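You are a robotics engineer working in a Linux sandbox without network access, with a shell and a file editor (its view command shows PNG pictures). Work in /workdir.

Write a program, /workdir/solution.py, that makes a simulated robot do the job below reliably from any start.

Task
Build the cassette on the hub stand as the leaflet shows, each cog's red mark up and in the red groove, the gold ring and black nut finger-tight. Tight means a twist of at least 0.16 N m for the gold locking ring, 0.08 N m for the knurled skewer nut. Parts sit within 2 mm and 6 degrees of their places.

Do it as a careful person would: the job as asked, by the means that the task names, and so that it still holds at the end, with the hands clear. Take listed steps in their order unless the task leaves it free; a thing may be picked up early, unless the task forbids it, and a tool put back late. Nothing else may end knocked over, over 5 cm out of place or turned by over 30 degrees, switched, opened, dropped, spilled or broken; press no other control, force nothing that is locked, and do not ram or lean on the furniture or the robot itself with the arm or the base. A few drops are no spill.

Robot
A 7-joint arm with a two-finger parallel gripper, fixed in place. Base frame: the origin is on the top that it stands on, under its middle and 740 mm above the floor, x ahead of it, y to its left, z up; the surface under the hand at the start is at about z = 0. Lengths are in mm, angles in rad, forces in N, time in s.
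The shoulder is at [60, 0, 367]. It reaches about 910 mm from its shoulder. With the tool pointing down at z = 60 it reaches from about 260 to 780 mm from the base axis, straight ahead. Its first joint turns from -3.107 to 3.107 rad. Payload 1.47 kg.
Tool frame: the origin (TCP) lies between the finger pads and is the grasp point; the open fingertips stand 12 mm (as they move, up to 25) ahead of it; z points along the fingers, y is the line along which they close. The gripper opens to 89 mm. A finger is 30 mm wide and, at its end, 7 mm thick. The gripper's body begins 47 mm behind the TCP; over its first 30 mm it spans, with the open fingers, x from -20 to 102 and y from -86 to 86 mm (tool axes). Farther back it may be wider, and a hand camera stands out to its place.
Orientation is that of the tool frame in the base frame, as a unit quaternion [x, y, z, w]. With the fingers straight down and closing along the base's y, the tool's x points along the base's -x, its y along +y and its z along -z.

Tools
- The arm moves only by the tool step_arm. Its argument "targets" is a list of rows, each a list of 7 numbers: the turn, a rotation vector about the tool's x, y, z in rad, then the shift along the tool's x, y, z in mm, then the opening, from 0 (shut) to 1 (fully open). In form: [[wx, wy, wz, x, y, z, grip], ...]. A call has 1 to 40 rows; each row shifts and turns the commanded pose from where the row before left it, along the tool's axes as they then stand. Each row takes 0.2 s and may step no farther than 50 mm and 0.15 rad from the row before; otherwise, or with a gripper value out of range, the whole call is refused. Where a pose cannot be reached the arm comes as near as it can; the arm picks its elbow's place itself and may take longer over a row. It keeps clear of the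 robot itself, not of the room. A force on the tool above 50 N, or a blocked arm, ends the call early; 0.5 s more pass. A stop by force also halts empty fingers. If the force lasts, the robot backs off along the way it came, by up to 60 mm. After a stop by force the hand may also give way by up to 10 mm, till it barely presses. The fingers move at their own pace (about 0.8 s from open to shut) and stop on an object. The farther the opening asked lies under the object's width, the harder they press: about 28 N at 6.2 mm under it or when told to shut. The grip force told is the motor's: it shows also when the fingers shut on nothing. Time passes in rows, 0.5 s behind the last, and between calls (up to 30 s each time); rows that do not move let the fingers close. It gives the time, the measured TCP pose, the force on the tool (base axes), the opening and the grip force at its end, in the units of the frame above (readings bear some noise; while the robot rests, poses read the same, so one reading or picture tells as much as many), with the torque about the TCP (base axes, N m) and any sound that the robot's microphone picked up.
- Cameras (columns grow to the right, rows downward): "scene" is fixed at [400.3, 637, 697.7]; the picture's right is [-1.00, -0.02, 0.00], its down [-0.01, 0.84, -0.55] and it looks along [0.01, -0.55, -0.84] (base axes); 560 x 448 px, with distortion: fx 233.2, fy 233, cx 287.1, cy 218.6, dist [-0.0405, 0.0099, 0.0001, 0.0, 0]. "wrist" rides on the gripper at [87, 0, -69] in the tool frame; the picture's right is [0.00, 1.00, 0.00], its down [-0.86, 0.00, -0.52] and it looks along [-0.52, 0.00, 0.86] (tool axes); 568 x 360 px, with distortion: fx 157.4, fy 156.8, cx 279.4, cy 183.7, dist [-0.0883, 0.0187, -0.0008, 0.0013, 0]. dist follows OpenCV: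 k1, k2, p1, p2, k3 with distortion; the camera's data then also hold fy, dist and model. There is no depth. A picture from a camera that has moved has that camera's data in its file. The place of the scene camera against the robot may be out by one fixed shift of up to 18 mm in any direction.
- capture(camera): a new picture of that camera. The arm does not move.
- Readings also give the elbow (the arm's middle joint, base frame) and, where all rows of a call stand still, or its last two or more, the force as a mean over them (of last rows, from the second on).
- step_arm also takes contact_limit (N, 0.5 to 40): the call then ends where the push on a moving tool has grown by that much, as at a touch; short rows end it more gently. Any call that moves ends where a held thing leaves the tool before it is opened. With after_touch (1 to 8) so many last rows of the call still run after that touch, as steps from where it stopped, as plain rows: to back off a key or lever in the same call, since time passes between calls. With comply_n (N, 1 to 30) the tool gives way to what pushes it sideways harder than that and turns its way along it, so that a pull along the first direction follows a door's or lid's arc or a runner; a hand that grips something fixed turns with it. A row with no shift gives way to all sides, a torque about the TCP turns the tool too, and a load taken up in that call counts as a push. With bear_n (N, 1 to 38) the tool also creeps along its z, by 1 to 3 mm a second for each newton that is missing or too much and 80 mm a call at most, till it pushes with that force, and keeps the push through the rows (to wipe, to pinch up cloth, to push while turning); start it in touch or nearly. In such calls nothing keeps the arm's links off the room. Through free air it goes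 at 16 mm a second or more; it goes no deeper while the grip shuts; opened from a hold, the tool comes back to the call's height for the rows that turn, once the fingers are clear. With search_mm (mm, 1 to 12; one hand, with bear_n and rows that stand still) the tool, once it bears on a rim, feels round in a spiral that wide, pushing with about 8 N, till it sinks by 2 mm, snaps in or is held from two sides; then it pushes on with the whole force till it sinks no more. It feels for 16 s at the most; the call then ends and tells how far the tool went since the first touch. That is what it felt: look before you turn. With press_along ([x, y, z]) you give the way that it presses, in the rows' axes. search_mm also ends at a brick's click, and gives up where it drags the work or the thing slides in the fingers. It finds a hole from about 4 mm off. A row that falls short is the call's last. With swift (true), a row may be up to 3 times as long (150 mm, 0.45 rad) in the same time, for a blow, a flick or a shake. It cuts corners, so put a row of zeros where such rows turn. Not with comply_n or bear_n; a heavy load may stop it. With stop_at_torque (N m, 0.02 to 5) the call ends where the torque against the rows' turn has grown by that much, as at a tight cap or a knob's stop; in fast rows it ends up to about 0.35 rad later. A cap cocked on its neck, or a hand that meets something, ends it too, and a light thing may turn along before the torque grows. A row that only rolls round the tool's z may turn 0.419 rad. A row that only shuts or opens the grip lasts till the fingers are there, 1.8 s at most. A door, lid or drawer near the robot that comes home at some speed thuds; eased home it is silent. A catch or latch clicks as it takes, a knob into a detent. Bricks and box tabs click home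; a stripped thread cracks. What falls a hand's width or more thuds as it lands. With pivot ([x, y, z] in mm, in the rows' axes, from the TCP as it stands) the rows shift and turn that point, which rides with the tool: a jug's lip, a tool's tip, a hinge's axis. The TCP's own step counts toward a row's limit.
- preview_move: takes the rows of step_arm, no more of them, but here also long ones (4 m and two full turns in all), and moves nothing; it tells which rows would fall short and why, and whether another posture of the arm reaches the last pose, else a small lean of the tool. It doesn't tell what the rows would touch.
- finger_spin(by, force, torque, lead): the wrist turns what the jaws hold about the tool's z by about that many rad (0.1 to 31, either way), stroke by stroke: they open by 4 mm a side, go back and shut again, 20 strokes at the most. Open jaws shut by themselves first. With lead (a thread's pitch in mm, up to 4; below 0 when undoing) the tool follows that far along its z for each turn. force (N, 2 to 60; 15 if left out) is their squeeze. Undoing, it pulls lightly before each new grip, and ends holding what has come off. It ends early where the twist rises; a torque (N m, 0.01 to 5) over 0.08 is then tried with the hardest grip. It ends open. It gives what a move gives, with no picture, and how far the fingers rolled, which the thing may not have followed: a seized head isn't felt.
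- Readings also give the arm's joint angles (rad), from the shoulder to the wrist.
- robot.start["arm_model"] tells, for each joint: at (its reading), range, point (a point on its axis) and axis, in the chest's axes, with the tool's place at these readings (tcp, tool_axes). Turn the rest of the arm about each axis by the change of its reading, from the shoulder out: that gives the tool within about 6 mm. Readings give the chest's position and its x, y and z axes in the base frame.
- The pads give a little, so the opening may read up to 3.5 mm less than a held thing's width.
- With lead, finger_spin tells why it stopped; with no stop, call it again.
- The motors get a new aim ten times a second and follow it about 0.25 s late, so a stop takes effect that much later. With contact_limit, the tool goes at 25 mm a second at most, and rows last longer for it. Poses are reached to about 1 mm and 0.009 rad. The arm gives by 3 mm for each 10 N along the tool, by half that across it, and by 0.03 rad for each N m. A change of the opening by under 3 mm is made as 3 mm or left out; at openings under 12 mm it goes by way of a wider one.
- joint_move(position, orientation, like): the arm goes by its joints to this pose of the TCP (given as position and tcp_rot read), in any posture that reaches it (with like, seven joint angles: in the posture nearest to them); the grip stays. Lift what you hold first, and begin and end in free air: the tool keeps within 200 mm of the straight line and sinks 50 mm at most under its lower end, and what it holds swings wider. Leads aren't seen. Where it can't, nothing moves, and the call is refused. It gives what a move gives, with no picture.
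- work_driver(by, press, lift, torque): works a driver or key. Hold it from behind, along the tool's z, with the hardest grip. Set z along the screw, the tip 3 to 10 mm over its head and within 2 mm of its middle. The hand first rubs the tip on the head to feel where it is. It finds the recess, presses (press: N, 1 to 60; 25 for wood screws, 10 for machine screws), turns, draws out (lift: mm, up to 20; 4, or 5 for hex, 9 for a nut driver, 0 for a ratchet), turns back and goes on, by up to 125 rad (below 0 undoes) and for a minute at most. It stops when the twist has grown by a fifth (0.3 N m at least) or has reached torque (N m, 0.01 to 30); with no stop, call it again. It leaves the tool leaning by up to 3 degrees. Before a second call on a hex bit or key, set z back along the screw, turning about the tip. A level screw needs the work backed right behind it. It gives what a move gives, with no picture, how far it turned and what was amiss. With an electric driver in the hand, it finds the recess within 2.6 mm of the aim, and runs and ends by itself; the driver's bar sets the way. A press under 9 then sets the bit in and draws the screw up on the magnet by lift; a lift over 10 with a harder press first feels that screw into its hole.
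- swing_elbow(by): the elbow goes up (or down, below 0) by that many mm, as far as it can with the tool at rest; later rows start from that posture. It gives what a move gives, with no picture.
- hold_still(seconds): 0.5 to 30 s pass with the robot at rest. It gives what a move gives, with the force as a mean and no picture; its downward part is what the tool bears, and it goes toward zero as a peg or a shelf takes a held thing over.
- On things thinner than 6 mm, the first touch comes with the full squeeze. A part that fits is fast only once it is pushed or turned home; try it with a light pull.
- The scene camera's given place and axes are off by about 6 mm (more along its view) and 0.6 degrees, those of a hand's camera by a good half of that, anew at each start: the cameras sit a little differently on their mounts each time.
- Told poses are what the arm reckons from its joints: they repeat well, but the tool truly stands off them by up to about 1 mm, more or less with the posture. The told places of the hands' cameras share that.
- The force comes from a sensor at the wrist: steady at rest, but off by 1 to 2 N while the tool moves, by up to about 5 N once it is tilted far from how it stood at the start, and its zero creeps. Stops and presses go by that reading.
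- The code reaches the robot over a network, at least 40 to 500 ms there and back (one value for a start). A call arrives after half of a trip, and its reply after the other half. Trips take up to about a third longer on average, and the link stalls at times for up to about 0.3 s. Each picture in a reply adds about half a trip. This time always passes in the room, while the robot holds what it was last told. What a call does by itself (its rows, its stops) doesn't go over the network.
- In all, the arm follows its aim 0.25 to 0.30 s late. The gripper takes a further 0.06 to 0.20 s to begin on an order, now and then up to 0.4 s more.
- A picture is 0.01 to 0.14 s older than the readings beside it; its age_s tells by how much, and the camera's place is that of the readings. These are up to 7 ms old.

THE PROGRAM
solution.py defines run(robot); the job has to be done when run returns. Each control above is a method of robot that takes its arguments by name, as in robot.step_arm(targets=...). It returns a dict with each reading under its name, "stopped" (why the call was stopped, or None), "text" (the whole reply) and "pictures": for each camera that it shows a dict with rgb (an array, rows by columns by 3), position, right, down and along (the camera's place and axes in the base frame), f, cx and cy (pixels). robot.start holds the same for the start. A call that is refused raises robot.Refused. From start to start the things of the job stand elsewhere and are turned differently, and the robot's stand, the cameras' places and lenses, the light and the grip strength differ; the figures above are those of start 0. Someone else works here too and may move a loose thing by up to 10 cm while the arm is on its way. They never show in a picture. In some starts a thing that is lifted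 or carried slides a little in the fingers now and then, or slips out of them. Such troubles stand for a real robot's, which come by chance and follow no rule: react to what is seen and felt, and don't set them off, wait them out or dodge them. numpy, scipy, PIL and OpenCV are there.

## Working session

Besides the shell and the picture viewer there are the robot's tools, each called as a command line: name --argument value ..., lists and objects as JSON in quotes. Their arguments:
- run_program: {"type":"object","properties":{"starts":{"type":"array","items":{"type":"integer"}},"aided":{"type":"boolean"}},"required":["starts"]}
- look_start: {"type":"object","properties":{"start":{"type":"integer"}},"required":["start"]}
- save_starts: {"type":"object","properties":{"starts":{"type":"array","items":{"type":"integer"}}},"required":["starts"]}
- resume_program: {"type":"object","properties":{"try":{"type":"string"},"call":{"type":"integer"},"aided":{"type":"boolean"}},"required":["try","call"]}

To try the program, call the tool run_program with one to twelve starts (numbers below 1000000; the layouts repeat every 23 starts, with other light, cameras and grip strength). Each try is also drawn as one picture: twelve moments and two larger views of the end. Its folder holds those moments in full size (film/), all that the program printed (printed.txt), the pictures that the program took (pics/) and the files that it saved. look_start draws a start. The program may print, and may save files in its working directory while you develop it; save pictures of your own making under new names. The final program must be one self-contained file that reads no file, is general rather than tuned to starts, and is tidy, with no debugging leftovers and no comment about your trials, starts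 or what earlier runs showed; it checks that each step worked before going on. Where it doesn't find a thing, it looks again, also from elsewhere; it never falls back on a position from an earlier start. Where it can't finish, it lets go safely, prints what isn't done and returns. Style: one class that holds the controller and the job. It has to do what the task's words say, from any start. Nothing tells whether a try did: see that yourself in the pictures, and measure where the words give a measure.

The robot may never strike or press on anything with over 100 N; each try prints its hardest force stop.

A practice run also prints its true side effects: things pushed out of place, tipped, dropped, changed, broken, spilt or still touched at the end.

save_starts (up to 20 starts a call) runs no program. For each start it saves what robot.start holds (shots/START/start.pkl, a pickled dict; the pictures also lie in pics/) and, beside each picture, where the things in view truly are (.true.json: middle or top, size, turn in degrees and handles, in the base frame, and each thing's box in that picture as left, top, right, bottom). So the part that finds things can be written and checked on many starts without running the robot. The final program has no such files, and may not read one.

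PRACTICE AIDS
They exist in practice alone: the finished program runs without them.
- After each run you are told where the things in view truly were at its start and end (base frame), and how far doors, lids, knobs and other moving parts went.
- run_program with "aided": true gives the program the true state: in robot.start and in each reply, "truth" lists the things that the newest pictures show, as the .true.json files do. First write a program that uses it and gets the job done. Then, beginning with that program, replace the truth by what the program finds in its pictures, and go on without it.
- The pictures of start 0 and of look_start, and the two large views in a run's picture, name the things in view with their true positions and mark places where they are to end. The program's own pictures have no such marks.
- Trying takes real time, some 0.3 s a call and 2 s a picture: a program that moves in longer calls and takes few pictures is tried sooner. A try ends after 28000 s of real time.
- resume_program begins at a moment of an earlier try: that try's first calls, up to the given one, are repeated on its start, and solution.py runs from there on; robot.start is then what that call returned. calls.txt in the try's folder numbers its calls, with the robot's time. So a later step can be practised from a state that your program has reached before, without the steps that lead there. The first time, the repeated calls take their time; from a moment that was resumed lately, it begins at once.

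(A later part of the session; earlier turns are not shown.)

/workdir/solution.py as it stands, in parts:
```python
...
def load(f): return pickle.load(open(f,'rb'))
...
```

View /workdir/runs/017_start10/film.png

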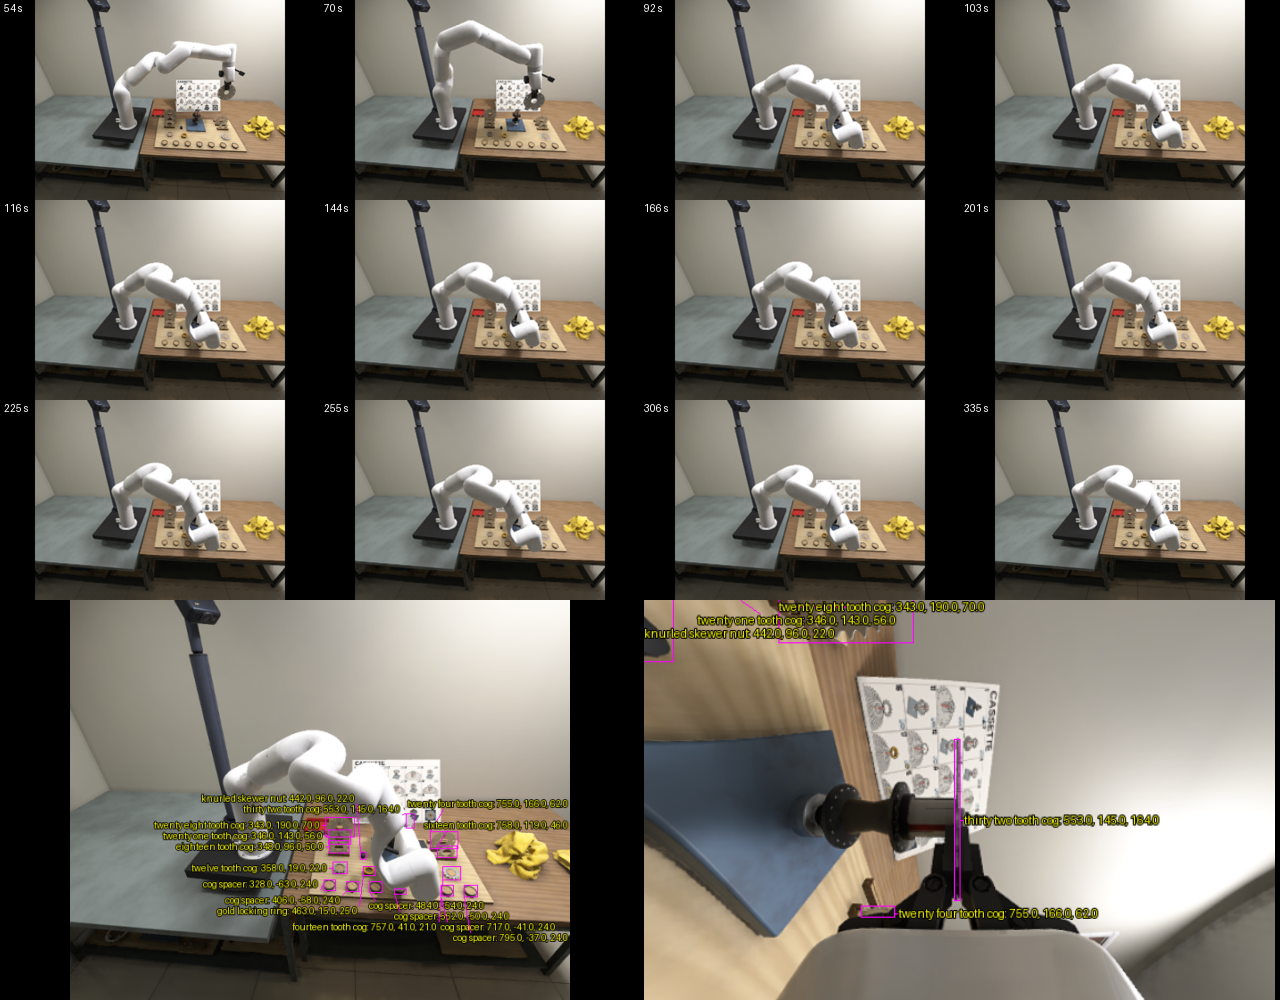

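```bash
cd /workdir; cut -c1-170 runs/011_start10/printed.txt; sed -n '/^def run/,$p' runs/011_start10/solution.py; cut -c1-170 runs/012_start10/printed.txt;  sed -n '/^def run/,$p' runs/012_start10/solution.py
```

```text
table 89 t 29.4 L [ -0.21 -79.55  24.5 ] F [-0.2  0.   0.7] T [ 0.04 -0.02  0.01] gap 88.8 0.0 stop stopped in row 8: the force on the tool changed by as much as was aske
hold t 30.5 L [ -0.31 -79.54  24.5 ] F [0.  0.  0.5] T [ 0.04 -0.    0.  ] gap 88.8 0.0 stop None ['mean force: [-0.04, -0.03, 0.56]']
table 62 t 35.2 L [  0.45 -80.19  20.7 ] F [ 0.1 -0.2  0.7] T [ 0.08 -0.   -0.01] gap 62.0 0.4 stop stopped in row 10: the force on the tool changed by as much as was ask
hold t 36.4 L [  0.24 -80.48  20.8 ] F [ 0.1 -0.4  0.7] T [0.07 0.01 0.  ] gap 62.0 0.1 stop None ['mean force: [0.05, -0.36, 0.62]']
table 41 t 40.7 L [  0.5  -79.39  24.2 ] F [-0.2 -0.1  0.4] T [ 0.06 -0.    0.  ] gap 40.8 0.3 stop stopped in row 8: the force on the tool changed by as much as was aske
hold t 41.9 L [ -0.82 -79.62  24.4 ] F [-0.  -0.4  0.2] T [0.08 0.01 0.01] gap 40.8 0.1 stop None ['mean force: [-0.06, -0.29, 0.23]']
table 20 t 46.1 L [  1.07 -79.82  25.5 ] F [ 0.3 -0.2  0.6] T [ 0.04  0.02 -0.01] gap 20.0 0.0 stop stopped in row 8: the force on the tool changed by as much as was aske
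hold t 47.2 L [  0.87 -79.81  25.5 ] F [-0.  -0.5  0.3] T [ 0.08 -0.    0.  ] gap 20.0 0.0 stop None ['mean force: [0.16, -0.24, 0.4]']
table 2 t 51.3 L [ -0.26 -80.35  24.9 ] F [ 0.1 -0.   0.3] T [0.01 0.01 0.  ] gap 2.0 0.1 stop stopped in row 8: the force on the tool changed by as much as was asked; th
hold t 52.5 L [ -0.36 -80.44  25.  ] F [-0.  -0.1  0.5] T [ 0.02 -0.02  0.  ] gap 2.0 0.0 stop None ['mean force: [0.12, -0.02, 0.29]']
board t 57.5 L [60.   60.31 37.  ] F [-0.  -0.1  0.2] T [ 0.03 -0.    0.01] gap 2.0 0.0 stop stopped in row 6: the force on the tool changed by as much as was asked; the 
fine 0 [0.37 0.25 0.5 ] [-0.0001  0.002   0.0021]
 t 63.4 L [ 0.38  0.23 42.5 ] F [-0.2  0.   0. ] T [ 0.01 -0.04  0.  ] gap 54.4 0.1 stop None []
grip t 65.3 L [ 0.37 -0.07 42.6 ] F [-0.1 -0.4  0. ] T [ 0.14 -0.01 -0.01] gap 41.2 21.6 stop None ['mean force: [-0.07, -0.39, 0.2]']
hold t 66.4 L [ 0.37 -0.07 42.5 ] F [-0.1 -0.4  0. ] T [0.16 0.01 0.01] gap 41.2 21.7 stop None ['mean force: [-0.02, -0.31, 0.08]']
 t 67.4 L [-0.64 -0.21 69.7 ] F [-0.1 -0.3 -0.3] T [ 0.04 -0.    0.01] gap 41.2 20.5 stop None []
  truth cog spacer [-234.2   -0.    24. ] -0.1 0 [22.0, 25.0]
  truth cog spacer [-156.1   -0.2   24. ] -0.1 0 [22.0, 25.0]
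  truth cog spacer [-77.9   0.6  24. ] -0.1 0 [22.0, 25.0]
  truth cog spacer [-0.8  0.4 50. ] -0.1 0 [49.0, 52.0]
  truth cog spacer [78.3  0.1 24. ] -0.1 0 [22.0, 25.0]
  truth cog spacer [155.4   1.   24. ] -0.1 0 [22.0, 25.0]
  truth cog spacer [233.6   0.8  24. ] -0.1 0 [22.0, 25.0]
fine 0 [ 0.1  -0.37 -0.4 ] [ 0.0002 -0.008   0.0001]
 t 72.1 L [8.0000e-02 1.9153e+02 1.8560e+02] F [ 0.1  0.2 -0.1] T [-0.02  0.02 -0.01] gap 41.2 20.4 stop None []
touch t 77.2 L [-1.0000e-02  1.9163e+02  1.6370e+02] F [-0.1 -0.1  0.1] T [ 0.03 -0.01  0.01] gap 41.2 20.5 stop None []
hold t 78.3 L [-1.0000e-02  1.9163e+02  1.6390e+02] F [-0.1 -0.2  0. ] T [ 0.04 -0.02  0.01] gap 41.2 20.3 stop None ['mean force: [-0.12, -0.23, -0.04]']
def run(robot):
    s=Dev(robot); s.restore('/workdir/tmp/st10.pkl')
    s.go(s.W([0,-100,100]),s.D(0))
    for g in (89,62,41,20,2):
        s.go(s.W([0,-80,36])); s.grip(g,None); s.touch([0,0,-30],tag=f'table {g}'); s.hold()
    s.go(s.W([0,-80,70])); s.go(s.W([60,60,70]));s.go(s.W([60,60,45])); s.touch([0,0,-30],tag='board')
    s.go(s.W([60,60,80])); s.grip(54,None)
    s.go(s.W([0,0,80]),s.D(0)); s.snap('p0')
    s.go(s.W([0,0,55])); s.fine(s.W([0,0,42]),s.D(0),1); s.show(); s.snap('p1')
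    s.grip(36); s.hold(); s.snap('p2')
    s.go(s.W([0,0,70])); s.show(); s.snap('p3'); s.tru('spacer')
    s.go(s.W([0,0,230])); s.go(s.W([0,191.9,230])); s.snap('p4')
    s.fine(s.W([0,191.9,186]),s.D(0),1); s.show(); s.snap('p5')
    s.touch([0,0,-22],3,st=1); s.hold(); s.snap('p6')
[0.7 0.  0. ] t 79.5 L [  0.09 191.73 163.8 ] F [-0.1 -0.3  0. ] T [ 0.05 -0.01  0.01] gap 41.2 20.1 ['mean force: [-0.1, -0.24, -0.05]']
[0.7 0.  0. ] t 80.7 L [  0.6 191.9 163.5] F [-1.7  0.1  0. ] T [0.03 0.04 0.01] gap 41.2 19.9 ['mean force: [-1.41, -0.07, -0.1]']
[0.7 0.  0. ] t 81.8 L [  0.61 192.   163.4 ] F [-3.3 -0.2  0.6] T [0.04 0.05 0.01] gap 41.2 21.0 ['mean force: [-3.14, -0.3, 0.54]']
[-2.1 -0.  -0. ] t 83.0 L [  0.19 191.72 164.  ] F [-0.  -0.1  0.1] T [ 0.02 -0.    0.01] gap 41.2 20.3 ['mean force: [-0.29, -0.12, -0.14]']
[-0.7 -0.  -0. ] t 84.2 L [ -0.21 191.74 164.1 ] F [ 1.7  0.1 -0.2] T [ 0.06 -0.05  0.  ] gap 41.2 20.4 ['mean force: [1.4, 0.11, -0.24]']
[-0.7 -0.  -0. ] t 85.4 L [ -0.21 191.74 164.1 ] F [ 3.4  0.4 -0.8] T [ 0.05 -0.03 -0.01] gap 41.2 20.7 ['mean force: [3.22, 0.51, -0.76]']
[-0.7 -0.  -0. ] t 86.5 L [ -0.51 191.66 164.1 ] F [ 5.2  0.6 -1.6] T [ 0.07 -0.07 -0.01] gap 41.2 20.2 ['mean force: [5.12, 0.87, -1.51]']
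[2.1 0.  0. ] t 87.7 L [ -0.49 191.96 163.2 ] F [ 0.9  0.5 -0.4] T [-0.01 -0.03  0.  ] gap 41.2 20.3 ['mean force: [1.34, 0.51, -0.38]']
[0.  0.7 0. ] t 88.9 L [ -0.49 191.96 163.5 ] F [-0.1  0.1 -0.7] T [ 0.01 -0.04  0.  ] gap 41.2 20.3 ['mean force: [0.21, 0.18, -0.39]']
[0.  0.7 0. ] t 90.1 L [ -0.27 192.45 163.5 ] F [ 0.4 -1.9 -0.3] T [-0.   -0.05 -0.01] gap 41.2 20.1 ['mean force: [0.48, -1.26, -0.23]']
[0.  0.7 0. ] t 91.2 L [ -0.27 192.45 163.5 ] F [ 0.2 -2.4  0. ] T [-0.07 -0.05  0.  ] gap 41.2 20.8 ['mean force: [0.43, -2.56, 0.02]']
[-0.  -2.1 -0. ] t 92.4 L [ -0.3  191.75 163.4 ] F [ 0.   0.4 -0.4] T [0.   0.01 0.01] gap 41.2 20.8 ['mean force: [-0.11, -0.02, -0.23]']
[-0.  -0.7 -0. ] t 93.6 L [ -0.21 191.64 163.5 ] F [-0.1  0.8 -0.4] T [0.03 0.01 0.01] gap 41.2 20.2 ['mean force: [-0.21, 0.72, -0.32]']
[-0.  -0.7 -0. ] t 94.8 L [ -0.21 191.64 163.4 ] F [-0.3  2.6 -0.6] T [ 0.04 -0.03  0.01] gap 41.2 20.2 ['mean force: [-0.36, 2.55, -0.41]']
[-0.  -0.7 -0. ] t 95.9 L [ -0.12 191.54 163.4 ] F [ 0.1  3.9 -0.7] T [0.07 0.03 0.02] gap 41.2 20.6 ['mean force: [-0.33, 3.9, -0.55]']
[0.  2.1 0. ] t 97.1 L [ -0.01 191.63 163.4 ] F [-0.1  0.8  0. ] T [ 0.03 -0.01  0.01] gap 41.2 20.7 ['mean force: [-0.3, 1.17, -0.11]']
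off t 98.7 L [  3.57 192.94 185.3 ] F [-0.  -0.3 -0.1] T [ 0.05 -0.01  0.  ] gap 41.2 20.5 []
touch t 101.4 L [  3.54 192.44 178.6 ] F [-0.1 -0.1  0. ] T [ 0.03 -0.01  0.  ] gap 41.2 21.1 ["stopped in row 11: 's line, as far along as the tool got"]
hold t 102.5 L [  3.84 192.53 178.9 ] F [-0.1  0.   0.2] T [ 0.01 -0.01  0.  ] gap 41.2 19.9 ['mean force: [-0.16, -0.05, 0.06]']
off t 104.1 L [ -0.69 192.07 185.6 ] F [ 8.5  1.3 -2.4] T [ 0.04 -0.19 -0.01] gap 41.2 20.6 []
touch t 107.8 L [ -1.39 192.01 175.8 ] F [ 0.3 -0.4 -0.3] T [ 0.07 -0.01  0.01] gap 41.2 20.5 ["stopped in row 15: 's line, as far along as the tool got"]
hold t 109.0 L [ -1.39 192.01 175.7 ] F [ 0.1 -0.4 -0.2] T [0.07 0.02 0.  ] gap 41.2 20.4 ['mean force: [0.08, -0.13, -0.18]']
off t 110.5 L [  1.61 191.95 185.3 ] F [ 0.1 -0.2 -0.4] T [0.04 0.02 0.01] gap 41.2 20.3 []
touch t 112.9 L [  1.82 192.13 179.5 ] F [-0.1  0.   0.2] T [ 0.01 -0.    0.01] gap 41.2 20.6 ["stopped in row 9: 's line, as far along as the tool got"]
hold t 114.1 L [  2.02 192.22 179.9 ] F [-0.  -0.2  0.2] T [0.04 0.01 0.01] gap 41.2 20.3 ['mean force: [-0.11, -0.09, 0.22]']
off t 115.6 L [ -0.39 191.95 185.  ] F [ 3.8 -0.6 -0.4] T [ 0.05 -0.13 -0.02] gap 41.2 20.1 []
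touch t 119.0 L [ -1.49 192.01 170.3 ] F [1.  0.  0.5] T [0.02 0.03 0.  ] gap 41.2 20.0 []
hold t 120.1 L [ -1.49 192.01 170.4 ] F [ 0.2 -0.2  0.1] T [ 0.04 -0.02  0.01] gap 41.2 20.4 ['mean force: [0.57, -0.05, 0.1]']
off t 121.7 L [  1.13 192.27 185.  ] F [-0.6 -0.2  0.3] T [ 0.03 -0.08  0.01] gap 41.2 20.6 []
touch t 124.3 L [  0.92 192.18 178.6 ] F [ 0.1 -0.3  0. ] T [0.05 0.02 0.  ] gap 41.2 20.7 ["stopped in row 11: 's line, as far along as the tool got"]
hold t 125.5 L [  1.02 192.18 178.9 ] F [-0.  -0.2  0.2] T [0.03 0.01 0.01] gap 41.2 20.1 ['mean force: [-0.03, -0.28, 0.12]']
off t 127.0 L [ -0.49 191.96 185.2 ] F [1.3 0.1 0.5] T [ 0.05 -0.06 -0.01] gap 41.2 20.5 []
touch t 130.0 L [ -0.59 191.96 177.  ] F [-0.2 -0.5  0.5] T [ 0.1  -0.06  0.  ] gap 41.2 20.6 ["stopped in row 12: 's line, as far along as the tool got"]
hold t 131.1 L [ -0.59 191.96 177.  ] F [-0.2 -0.4  0.1] T [ 0.08 -0.02  0.01] gap 41.2 19.6 ['mean force: [-0.12, -0.36, 0.32]']
touch t 136.7 L [  4.34 192.4  157.  ] F [ 0.2  0.2 -0.5] T [-0.03 -0.04  0.  ] gap 40.8 18.9 ["stopped in row 17: 's line, as far along as the tool got"]
  truth cog spacer [-234.2   -0.    24. ] -0.1 0 [22.0, 25.0]
  truth cog spacer [-156.1   -0.2   24. ] -0.1 0 [22.0, 25.0]
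  truth cog spacer [-77.9   0.6  24. ] -0.1 0 [22.0, 25.0]
  truth cog spacer [  2.5 192.5 158. ] -0.1 34 [145.0, 172.0]
  truth cog spacer [78.3  0.1 24. ] -0.1 0 [22.0, 25.0]
  truth cog spacer [155.4   1.   24. ] -0.1 0 [22.0, 25.0]
  truth cog spacer [233.6   0.8  24. ] -0.1 0 [22.0, 25.0]
grip t 137.8 L [  4.34 192.4  157.1 ] F [-0.1  0.1 -0.3] T [-0.   -0.01  0.01] gap 53.6 0.0 ['mean force: [-0.14, 0.1, -0.11]']
  truth cog spacer [-234.2   -0.    24. ] -0.1 0 [22.0, 25.0]
  truth cog spacer [-156.1   -0.2   24. ] -0.1 0 [22.0, 25.0]
  truth cog spacer [-77.9   0.6  24. ] -0.1 0 [22.0, 25.0]
  truth cog spacer [  2.5 192.5 158. ] -0.1 34 [144.0, 171.0]
  truth cog spacer [78.3  0.1 24. ] -0.1 0 [22.0, 25.0]
  truth cog spacer [155.4   1.   24. ] -0.1 0 [22.0, 25.0]
  truth cog spacer [233.6   0.8  24. ] -0.1 0 [22.0, 25.0]
def run(robot):
    s=Dev(robot); s.restore('/workdir/tmp/st10.pkl'); s.g=36/88.9
    def rel(d,tag,**k): s.step([[0,0,0,*(s.R.T@s.B@np.array(d,float)),s.g],[0]*6+[s.g],[0]*6+[s.g]],tag,**k)
    for ax in ([1,0,0],[0,1,0]):
        ax=np.array(ax)
        for d in (.7,.7,.7,-2.1,-.7,-.7,-.7,2.1): rel(ax*d,f'{ax*d}')
    for off in (3,-3,1.6,-1.6,1,-1):
        s.go(s.W([0,191.9,186])); s.go(s.W([off,191.9,185])); s.show('off')
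        s.touch([0,0,-14],4,st=1); s.hold()
    s.go(s.W([0,191.9,186])); s.go(s.W([0,191.9,165])); s.touch([0,0,-30],3,st=1); s.snap('q0'); s.tru('spacer')
    s.grip(54); s.snap('q1'); s.go(s.W([0,191.9,230])); s.snap('q2');s.tru('spacer')
```

```bash
cd /workdir; ls runs/011_start10 runs/012_start10 runs/013_start10 runs/016_start10 runs/004_start1 runs/005_start1 runs/006_start1; cat tmp/mont.py; ls tmp
```

```text
runs/004_start1:
a0.pkl
a0.png
a1.pkl
a1.png
a2.pkl
a2.png
a3.pkl
a3.png
a4.pkl
a4.png
a5.pkl
a5.png
a6.pkl
a6.png
calls.txt
film.png
printed.txt
s0.pkl
s0.png
solution.py

runs/005_start1:
b0.pkl
b0.png
b1.pkl
b1.png
b2.pkl
b2.png
b3.pkl
b3.png
b4.pkl
b4.png
b5.pkl
b5.png
b6.pkl
b6.png
calls.txt
film.png
printed.txt
s0.pkl
s0.png
solution.py

runs/006_start1:
b0.pkl
b0.png
b1.pkl
b1.png
b10.pkl
b10.png
b11.pkl
b11.png
b12.pkl
b12.png
b13.pkl
b13.png
b2.pkl
b2.png
b3.pkl
b3.png
b4.pkl
b4.png
b5.pkl
b5.png
b6.pkl
b6.png
b7.pkl
b7.png
b8.pkl
b8.png
b9.pkl
b9.png
calls.txt
film.png
printed.txt
s0.pkl
s0.png
solution.py

runs/011_start10:
calls.txt
film.png
p0.pkl
p0.png
p1.pkl
p1.png
p2.pkl
p2.png
p3.pkl
p3.png
p4.pkl
p4.png
p5.pkl
p5.png
p6.pkl
p6.png
printed.txt
solution.py

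runs/012_start10:
calls.txt
film.png
printed.txt
q0.pkl
q0.png
q1.pkl
q1.png
q2.pkl
q2.png
solution.py

runs/013_start10:
calls.txt
film.png
held.pkl
l0.pkl
l0.png
l1.pkl
l1.png
l2.pkl
l2.png
p0.pkl
p0.png
p1.pkl
p1.png
p2.pkl
p2.png
p3.pkl
p3.png
p4.pkl
p4.png
printed.txt
r0.pkl
r0.png
r1.pkl
r1.png
r2.pkl
r2.png
solution.py

runs/016_start10:
calls.txt
film
film.png
pics
printed.txt
solution.py
import sys,cv2,numpy as np
out=sys.argv[1]; cols=int(sys.argv[2]); sc=float(sys.argv[3])
ims=[cv2.imread(f) for f in sys.argv[4:]]
ims=[cv2.resize(i,None,fx=sc,fy=sc,interpolation=cv2.INTER_CUBIC) for i in ims]
h=max(i.shape[0] for i in ims); w=max(i.shape[1] for i in ims)
ims=[np.pad(i,((0,h-i.shape[0]),(0,w-i.shape[1]),(0,0))) for i in ims]
for i,f in zip(ims,sys.argv[4:]): cv2.putText(i,f.split('/')[-1],(5,15),0,0.5,(0,255,255),1)
while len(ims)%cols: ims.append(ims[0]*0)
cv2.imwrite(out,np.vstack([np.hstack(ims[i:i+cols]) for i in range(0,len(ims),cols)]))
X.npy
l.py
m.py
mont.py
sc0.png
sc1.png
st10.pkl
t.py
t2.py
v.png
v2.png
```

```bash
cd /workdir; python3 tmp/mont.py tmp/v.png 3 1 runs/006_start1/b{0,1,2,3,4,5,6,7,8,9,10,11}.png; python3 -c "
import cv2
im=cv2.imread('runs/017_start10/p0.png'); c=im[140:290,150:330]; c=cv2.resize(c,None,fx=6,fy=6,interpolation=cv2.INTER_CUBIC); c=(255*(c/255.)**.6).astype('uint8'); cv2.imwrite('tmp/v2.png',c)"
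```

```text
(no output)
```

View /workdir/tmp/v.png

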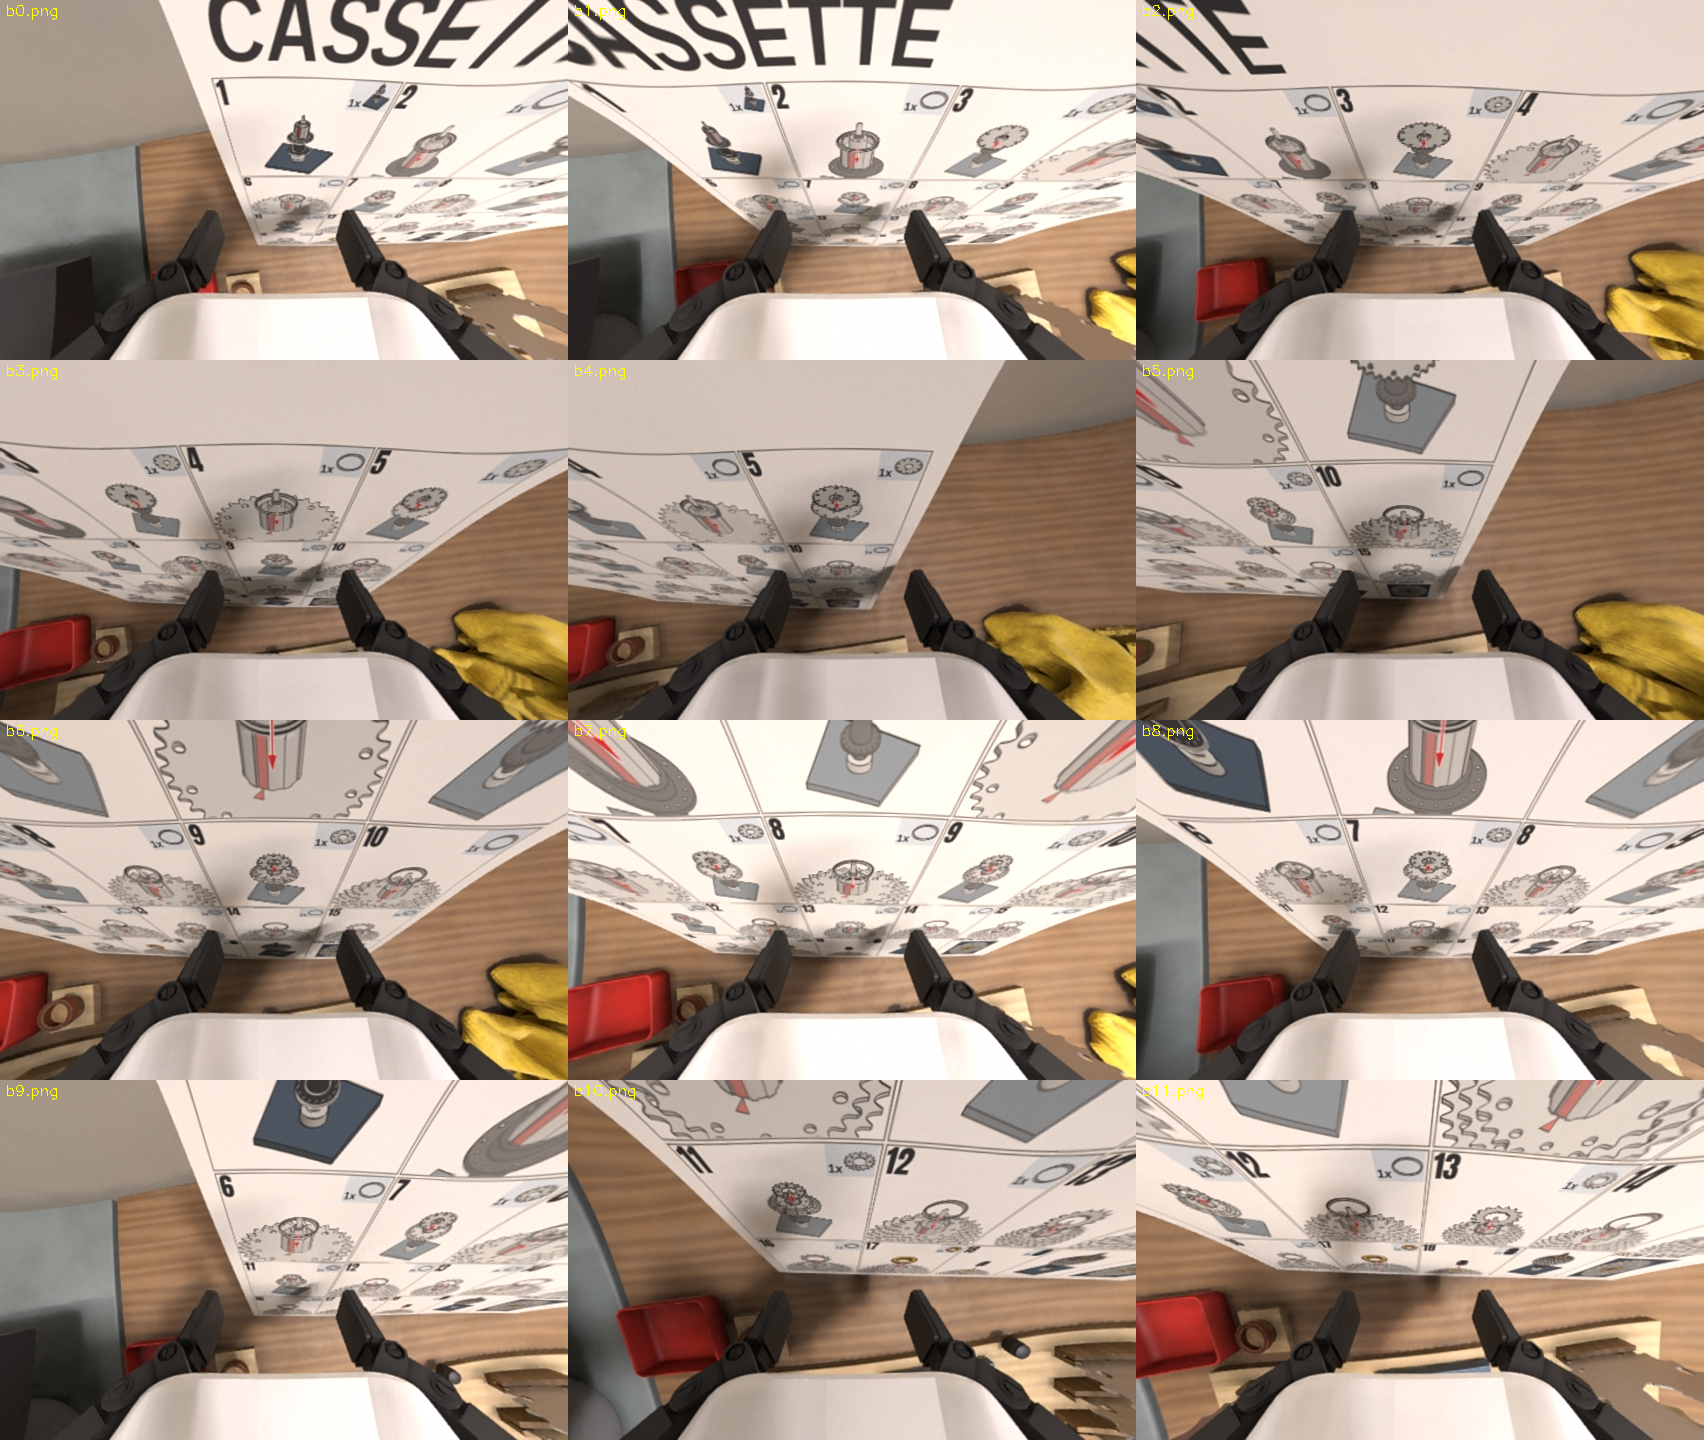

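View /workdir/tmp/v2.png

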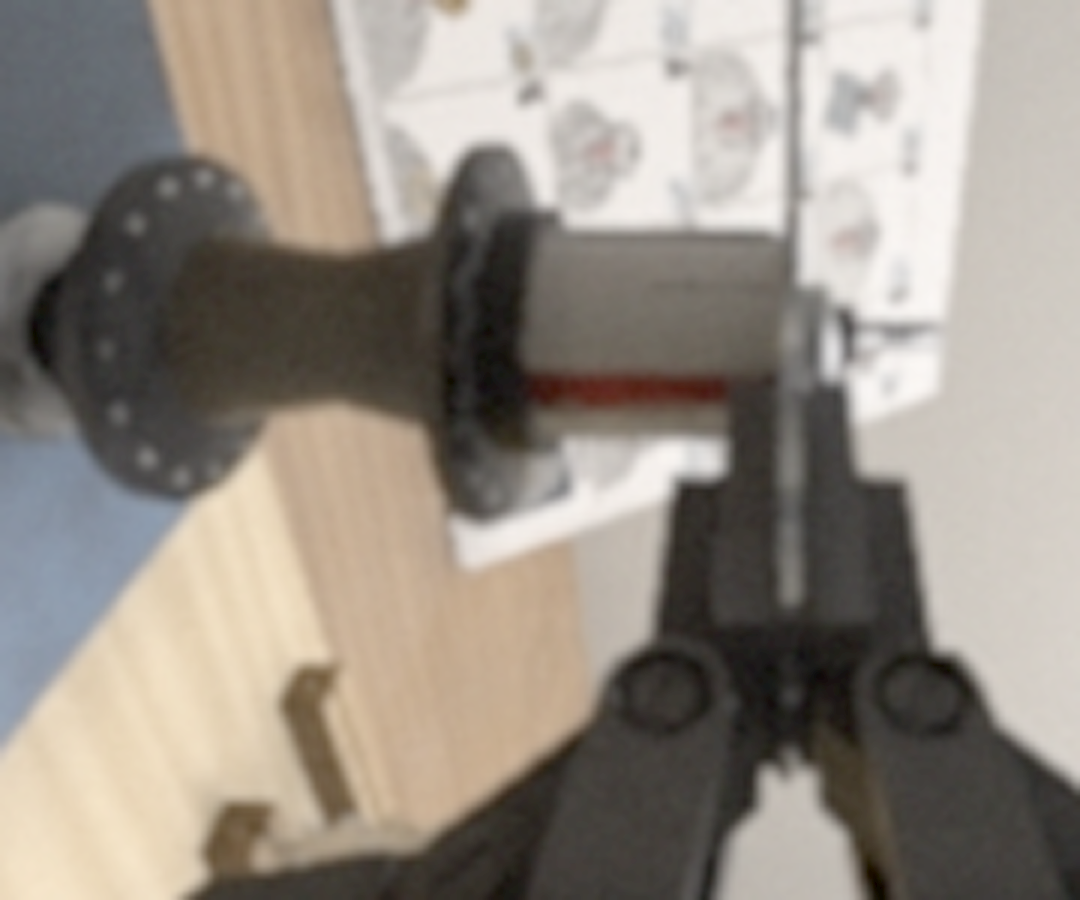

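```bash
cd /workdir
cat > dev/core.py <<'E'
import pickle
import cv2
import numpy as np
from scipy.spatial.transform import Rotation as Rot
np.set_printoptions(suppress=True,linewidth=200)
X,Y,Z=np.eye(3)
def vec(*a): return np.array(a,float)
def unit(v): return np.asarray(v,float)/np.linalg.norm(v)
def rot(axis,deg): return Rot.from_rotvec(np.radians(deg)*unit(axis)).as_matrix()
def rotvec(R): return Rot.from_matrix(R).as_rotvec()
def down(yaw): return rot(Z,yaw)@np.diag([1.,-1,-1])
def level(yaw,pitch=90): return down(yaw)@rot(X,-pitch)
HUB=vec(0,191.9,0)
class Core:
    def __init__(s,robot,state=None):
        s.robot=robot; s.model=robot.start.get('arm_model'); s.c=np.zeros(3); s.B=np.eye(3); s.h=np.zeros(9)
        if state: s.h,s.c,s.B,s.model=pickle.load(open(state,'rb'))
        s.take(robot.start); s.aim=(s.p,s.R); s.opening=min(88.9,s.gap); s.truth=robot.start.get('truth')
    def take(s,o):
        s.o=o; s.p=(np.array(o['position'],float)-s.c)@s.B; s.R=s.B.T@Rot.from_quat(o['tcp_rot']).as_matrix()
        s.f=np.array(o.get('mean force',o['force']),float)@s.B; s.t=np.array(o['wrist_torque'],float)@s.B; s.gap=o['finger_gap']; s.q=np.array(o['joint angles'])
        return o
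    def show(s,tag='',off=None):
        o=s.o; p=s.p if off is None else s.p+s.R@off-HUB
        print(tag,'t',o['time'],'P',p.round(2),'e',(s.p-s.aim[0]).round(1),np.degrees(rotvec(s.R@s.aim[1].T)).round(1),'F',s.f.round(1),'T',s.t.round(2),'g',o['finger_gap'],o['grasp_force'],'STOP' if o['stopped'] else '',*[l[:200] for l in o['text'].split('\n') if l.split(':')[0] not in ('time','position','tcp_rot','force','wrist_torque','finger_gap','grasp_force','joint angles','elbow','chest position','chest axes','mean force',"joints allow a turn about the tool's z of") and 'as much as was asked' not in l])
    def rows(s,a,b,step,turn):
        w=rotvec(a[1].T@b[1]); d=b[0]-a[0]
        n=max(1,int(np.ceil(max(np.linalg.norm(d)/step,np.linalg.norm(w)/turn)-1e-6)))
        return [[*map(float,w/n),*map(float,(a[1]@Rot.from_rotvec(w*k/n).as_matrix()).T@d/n),s.opening/88.9] for k in range(n)]
    def move(s,p=None,R=None,step=40,turn=.13,limit=None,rest=0):
        a=s.aim; b=(a[0] if p is None else np.array(p,float),a[1] if R is None else R)
        rows=s.rows(a,b,step,turn)+[[0.]*6+[s.opening/88.9]]*rest
        kw={'contact_limit':limit} if limit else {}
        for i in range(0,len(rows),40):
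            if s.take(s.robot.step_arm(targets=rows[i:i+40],**kw))['stopped']:
                d=b[0]-a[0]; k=np.clip((s.p-a[0])@d/max(d@d,1e-9),0,1)
                s.aim=(a[0]+k*d,a[1]@Rot.from_rotvec(k*rotvec(a[1].T@b[1])).as_matrix()); return True
        s.aim=b; return False
    def shift(s,d,**kw): return s.move(s.aim[0]+d,**kw)
    def grip(s,mm):
        s.opening=float(mm); s.take(s.robot.step_arm(targets=[[0.]*6+[mm/88.9]])); return s.gap
    def fk(s,q):
        m=s.model; R=np.eye(3); t=np.zeros(3); ax=[]; pt=[]
        for i in range(7):
            a=unit(m['axis'][i]); c=np.array(m['point'][i],float)
            ax.append(R@a); pt.append(R@c+t)
            Q=Rot.from_rotvec(a*(q[i]-m['at'][i])).as_matrix()
            t=t+R@(c-Q@c); R=R@Q
        C=np.array(s.o['chest position'])
        return R@np.array(m['tcp'])+t+C,R@np.array(m['tool_axes']).T,np.array(ax),np.array(pt)+C
    def ik(s,p,R,q0):
        p=s.c+s.B@p; R=s.B@R
        q=np.array(q0,float); pull=q.copy(); lim=np.array(s.model['range'])
        for it in range(60):
            P,Q,ax,pt=s.fk(q)
            e=np.r_[(p-P)/300,rotvec(R@Q.T)]
            J=np.r_[np.cross(ax,P-pt).T/300,ax.T]
            Ji=J.T@np.linalg.inv(J@J.T+1e-3*np.eye(6))
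            dq=Ji@e+(0.2*(np.eye(7)-Ji@J)@(pull-q) if it<45 else 0)
            q=np.clip(q+dq*min(1,0.3/max(1e-9,abs(dq).max())),lim[:,0]+.05,lim[:,1]-.05)
        return q,np.linalg.norm(e)*300
    def jump(s,p,R,like=None):
        p=np.array(p,float); P=s.c+s.B@p; Q=s.B@R
        if like is None:
            az=np.arctan2(P[1],P[0]-60); yaw=np.arctan2(Q[1,0],Q[0,0])
            like=[az,0.1,0,2,0,1,(az-yaw+np.pi)%(2*np.pi)-np.pi]
        q,e=s.ik(p,R,like)
        s.take(s.robot.joint_move(position=P.tolist(),orientation=Rot.from_matrix(Q).as_quat().tolist(),like=q.tolist())); s.aim=(p,R)
    def cap(s,name=None,cam='wrist'):
        o=s.robot.capture(camera=cam); p=dict(o['pictures'][cam]); s.truth=o.get('truth')
        A=np.array([p['right'],p['down'],p['along']],float).T; P=np.array(p['position'],float)
        if cam=='wrist': P=P+A@s.h[:3]; A=A@Rot.from_rotvec(s.h[3:6]).as_matrix()
        p['position']=(P-s.c)@s.B; p['right'],p['down'],p['along']=(s.B.T@A).T
        if name:
            pickle.dump(dict(pic=p,p=s.p,R=s.R,B=s.B,c=s.c,truth=s.truth),open(name+'.pkl','wb')); cv2.imwrite(name+'.png',p['rgb'][:,:,::-1])
        return p
    def tru(s,name,zmin=0):
        for t in s.truth or []:
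            if name in t['name'] and t['centre'][2]>zmin: print('  truth',t['name'],((np.array(t['centre'])-s.c)@s.B).round(1),round(t['yaw']-np.degrees(s.h[8]),1),t['tilt'],t['foot_top_z'])
E
cat > dev/e1.py <<'E'
def run(robot):
    s=Core(robot,'/workdir/tmp/st10.pkl'); s.opening=0
    off=vec(0.5,0,50.)
    def to(x,y,z,a=0,**k):
        R=level(-175+a); return s.move(HUB+[x,y,z]-R@off,R,**k)
    to(0,0,230); to(0,0,170); s.cap('p0'); s.tru('thirty'); s.show('at',off)
    print(s.o['text'],s.o.keys())
    for x,y,a in [(4,0,0),(3,0,0),(2,0,0),(1,0,0),(0,0,0),(-1,0,0),(-2,0,0),(-3,0,0),(0,3,0),(0,2,0),(0,1,0),(0,-1,0),(0,-2,0),(0,-3,0),(0,0,2),(0,0,4),(0,0,8),(0,0,-2),(0,0,-4)]:
        to(x,y,170,a); to(x,y,157,a,step=.5,limit=3); s.show(f'{x},{y},{a}',off); to(x,y,170,a)
    s.cap('p1'); s.tru('thirty');s.show('at',off)
E
cat dev/core.py dev/e1.py > solution.py
```

```text
(no output)
```

resume_program --try "runs/016_start10" --call 69 --aided true

```text
start 10: the program ran to its end; ended at 191 s after 61 calls; force stops 0; side effects: cog is still touched; picture: runs/018_start10/film.png
truly, at the start (base frame, mm): cog spacer middle [328.0, -63.0, 24.0], turned 3.0 degrees; thirty two tooth cog middle [753.0, 213.0, 78.0], turned -177.0 degrees; cog spacer middle [406.0, -59.0, 24.0], turned 3.0 degrees; twenty eight tooth cog middle [343.0, 190.0, 70.0], turned -177.0 degrees; cog spacer middle [484.0, -54.0, 24.0], turned 3.0 degrees; twenty four tooth cog middle [755.0, 166.0, 62.0], turned -177.0 degrees; cog spacer middle [562.0, -50.0, 24.0], turned 3.0 degrees; twenty one tooth cog middle [346.0, 143.0, 56.0], turned -177.0 degrees; cog spacer middle [640.0, -46.0, 24.0], turned 3.0 degrees; eighteen tooth cog middle [348.0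, 96.0, 50.0], turned -177.0 degrees; cog spacer middle [717.0, -41.0, 24.0], turned 3.0 degrees; sixteen tooth cog middle [758.0, 119.0, 46.0], turned -177.0 degrees; cog spacer middle [795.0, -37.0, 24.0], turned 3.0 degrees; fourteen tooth cog middle [757.0, 41.0, 21.0], turned -22.0 degrees; twelve tooth cog middle [358.0, 19.0, 22.0], turned 43.0 degrees; gold locking ring middle [463.0, 15.0, 25.0], turned 3.0 degrees
truly, at the end (base frame, mm): cog spacer middle [328.0, -63.0, 24.0], turned 3.0 degrees; thirty two tooth cog middle [551.0, 142.0, 169.0], turned 0.0 degrees; cog spacer middle [406.0, -59.0, 24.0], turned 3.0 degrees; twenty eight tooth cog middle [343.0, 190.0, 70.0], turned -177.0 degrees; cog spacer middle [484.0, -54.0, 24.0], turned 3.0 degrees; twenty four tooth cog middle [755.0, 166.0, 62.0], turned -177.0 degrees; cog spacer middle [562.0, -50.0, 24.0], turned 3.0 degrees; twenty one tooth cog middle [346.0, 143.0, 56.0], turned -177.0 degrees; eighteen tooth cog middle [348.0, 96.0, 50.0], turned -177.0 degrees; cog spacer middle [717.0, -41.0, 24.0], turned 3.0 degrees; sixteen tooth cog middle [758.0, 119.0, 46.0], turned -177.0 degrees; cog spacer middle [795.0, -37.0, 24.0], turned 3.0 degrees; fourteen tooth cog middle [757.0, 41.0, 21.0], turned -22.0 degrees; twelve tooth cog middle [358.0, 19.0, 22.0], turned 43.0 degrees; gold locking ring middle [463.0, 15.0, 25.0], turned 3.0 degrees; knurled skewer nut middle [442.0, 96.0, 22.0], turned 127.0 degrees
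OP
3,0,0 t 94.8 P [  2.88  -0.11 164.25] e [-0.  -0.1  0. ] [0.2 0.1 0.1] F [-2.   0.8  4.3] T [-0.57 -0.03 -0.22] g 1.6 18.7 STOP
2,0,0 t 100.0 P [  1.73   0.86 164.05] e [-0.2  0.9  0. ] [0.2 0.1 0.1] F [-1.4  1.3  4.4] T [-0.58 -0.03 -0.13] g 1.6 18.5 STOP
1,0,0 t 105.7 P [  0.79   0.11 163.76] e [-0.1  0.1  0. ] [0.2 0.2 0.1] F [-1.7  1.3  5.3] T [-0.63 -0.02 -0.22] g 1.6 18.5 STOP
0,0,0 t 113.2 P [ -0.1    0.26 156.51] e [-0.   0.3 -0.5] [-0.   0.1  0.1] F [-1.5  1.7  2.6] T [-0.71 -0.06 -0.18] g 1.6 18.5 
-1,0,0 t 118.4 P [ -1.1    0.31 164.22] e [-0.   0.3  0. ] [0.2 0.1 0.1] F [-1.8  1.6  4.6] T [-0.6  -0.08 -0.19] g 1.6 18.4 STOP
-2,0,0 t 124.5 P [ -0.95   0.59 164.31] e [1.2 0.6 0. ] [0.2 0.  0.2] F [-1.6  1.2  5.2] T [-0.67 -0.09 -0.17] g 1.6 18.8 STOP
-3,0,0 t 129.5 P [ -2.4    0.38 163.95] e [0.7 0.4 0. ] [0.2 0.1 0.1] F [-1.4  1.3  4.8] T [-0.64 -0.09 -0.15] g 1.6 18.9 STOP
0,3,0 t 134.7 P [  0.68   3.62 164.15] e [0.8 0.6 0. ] [0.2 0.1 0.1] F [-1.5  1.4  5.2] T [-0.68 -0.08 -0.14] g 1.6 18.8 STOP
0,2,0 t 140.0 P [  0.81   2.31 164.22] e [0.9 0.3 0. ] [0.2 0.1 0.1] F [-1.1  1.3  4.7] T [-0.62 -0.07 -0.14] g 1.6 18.5 STOP
0,1,0 t 145.1 P [  0.69   1.92 164.05] e [0.8 0.9 0. ] [0.2 0.1 0.1] F [-1.7  1.2  4.9] T [-0.62 -0.08 -0.19] g 1.6 18.8 STOP
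0,-1,0 t 151.6 P [  0.1    0.35 160.21] e [0.2 1.4 0. ] [-0.   0.1  0.1] F [-2.2  1.7  2.2] T [-0.68 -0.06 -0.18] g 1.6 19.1 STOP
0,-2,0 t 157.1 P [  0.34  -0.87 163.59] e [0.4 1.1 0. ] [0.3 0.1 0.1] F [-1.5  1.6  5.3] T [-0.61 -0.05 -0.13] g 1.6 18.7 STOP
0,-3,0 t 162.6 P [  0.67  -2.09 163.69] e [0.8 0.9 0. ] [0.3 0.1 0.1] F [-1.3  1.5  5.1] T [-0.58 -0.03 -0.11] g 1.6 18.6 STOP
0,0,2 t 167.9 P [  0.16   0.44 163.41] e [0.3 0.5 0. ] [-0.   0.2  0.1] F [-1.8  1.3  4.7] T [-0.66 -0.07 -0.14] g 1.6 18.7 STOP
0,0,4 t 173.2 P [  0.5    0.58 163.96] e [0.6 0.6 0. ] [0.2 0.2 0.1] F [-2.   1.   5.6] T [-0.71 -0.08 -0.19] g 1.6 18.2 STOP
0,0,8 t 178.5 P [  0.41   0.91 164.  ] e [0.4 0.9 0. ] [0.3 0.2 0. ] F [-1.7  1.6  5. ] T [-0.61 -0.11 -0.17] g 1.6 18.5 STOP
0,0,-2 t 184.6 P [  0.13   0.57 162.14] e [0.3 0.6 0. ] [ 0.2 -0.   0.2] F [-1.   1.2  4.7] T [-0.7  -0.03 -0.03] g 1.6 18.6 STOP
0,0,-4 t 189.8 P [  0.62   1.02 164.23] e [0.8 1.  0. ] [-0.1  0.1  0.2] F [-1.3  1.   5.1] T [-0.67  0.02 -0.13] g 1.6 18.9 STOP
  truth thirty two tooth cog [ -0.5 192.7 169. ] -3.1 1 [167.0, 171.0]
at t 190.6 P [  0.01   0.85 169.19] e [ 0.2  0.9 -0.6] [-0.2  0.1  0.2] F [-1.2  1.3  2.3] T [-0.67 -0.01 -0.15] g 1.6 19.0
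```

```bash
cd /workdir; head -20 runs/018_start10/printed.txt
```

```text
  truth thirty two tooth cog [ -0.5 192.7 170. ] 0.9 1 [168.0, 171.0]
at t 85.1 P [ -0.05   0.64 170.17] e [0.1 0.7 0.1] [0.1 0.  0.2] F [-1.6  1.5  2.6] T [-0.69 -0.06 -0.22] g 1.6 18.1 
time: 85.1
position: [559.1, 92.5, 170.1]
tcp_rot: [-0.051, 0.705, 0.706, -0.051]
force: [-1.7, 1.4, 2.6]
wrist_torque: [-0.69, -0.1, -0.22]
finger_gap: 1.6
grasp_force: 18.1
joint angles: [-0.29, 0.988, -0.023, 1.592, 1.197, 1.817, 2.082]
elbow: [322.1, -79.0, 485.0]
joints allow a turn about the tool's z of: [0.873, -6.109]
chest position: [0.1, 0.1, 367.0]
chest axes: [[1.0, 0.0, 0.0], [0.0, 1.0, 0.0], [0.0, 0.0, 1.0]] dict_keys(['stopped', 'text', 'time', 'position', 'tcp_rot', 'force', 'wrist_torque', 'finger_gap', 'grasp_force', 'joint angles', 'elbow', "joints allow a turn about the tool's z of", 'chest position', 'chest axes', 'truth', 'pictures'])
4,0,0 t 89.5 P [  3.7    0.15 164.05] e [-0.2  0.2  0. ] [0.2 0.1 0.1] F [-1.4  1.1  4.7] T [-0.58 -0.03 -0.16] g 1.6 18.6 STOP
3,0,0 t 94.8 P [  2.88  -0.11 164.25] e [-0.  -0.1  0. ] [0.2 0.1 0.1] F [-2.   0.8  4.3] T [-0.57 -0.03 -0.22] g 1.6 18.7 STOP
2,0,0 t 100.0 P [  1.73   0.86 164.05] e [-0.2  0.9  0. ] [0.2 0.1 0.1] F [-1.4  1.3  4.4] T [-0.58 -0.03 -0.13] g 1.6 18.5 STOP
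1,0,0 t 105.7 P [  0.79   0.11 163.76] e [-0.1  0.1  0. ] [0.2 0.2 0.1] F [-1.7  1.3  5.3] T [-0.63 -0.02 -0.22] g 1.6 18.5 STOP
0,0,0 t 113.2 P [ -0.1    0.26 156.51] e [-0.   0.3 -0.5] [-0.   0.1  0.1] F [-1.5  1.7  2.6] T [-0.71 -0.06 -0.18] g 1.6 18.5 
-1,0,0 t 118.4 P [ -1.1    0.31 164.22] e [-0.   0.3  0. ] [0.2 0.1 0.1] F [-1.8  1.6  4.6] T [-0.6  -0.08 -0.19] g 1.6 18.4 STOP
```

```bash
cd /workdir; cat > dev/e1.py <<'E'
def run(robot):
    s=Core(robot,'/workdir/tmp/st10.pkl'); s.opening=0
    off=vec(0.5,0,50.)
    def to(x,y,z,a=0,**k):
        R=level(-175+a); return s.move(HUB+[x,y,z]-R@off,R,**k)
    to(0,0,230); to(0,0,170)
    for x,y,a,w,n in [(2,0,0,3,4),(0,2,-1,3,4),(-2,-2,0,4,8),(1,1,2,3,4),(1,1,-3,3,4),(1,1,4,3,8),(0,4,0,6,4)]:
        s.jump(HUB+[x,y,200]-level(-175+a)@off,level(-175+a),s.q)
        to(x,y,167,a); to(x,y,157,a,step=.5,limit=2); s.show(f'{x},{y},{a}',off)
        s.take(robot.step_arm(targets=[[0]*7]*2,bear_n=n,search_mm=w,press_along=(s.R.T@-Z).tolist())); s.aim=(s.p,s.aim[1]); s.show('  search',off); print(s.o['text'].split('\n')[0][:400])
        s.move([*s.p[:2],200],step=8); s.show('  up',off)
    s.cap('p1'); s.tru('thirty');s.show('at',off)
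E
cat dev/core.py dev/e1.py > solution.py
```

```text
(no output)
```

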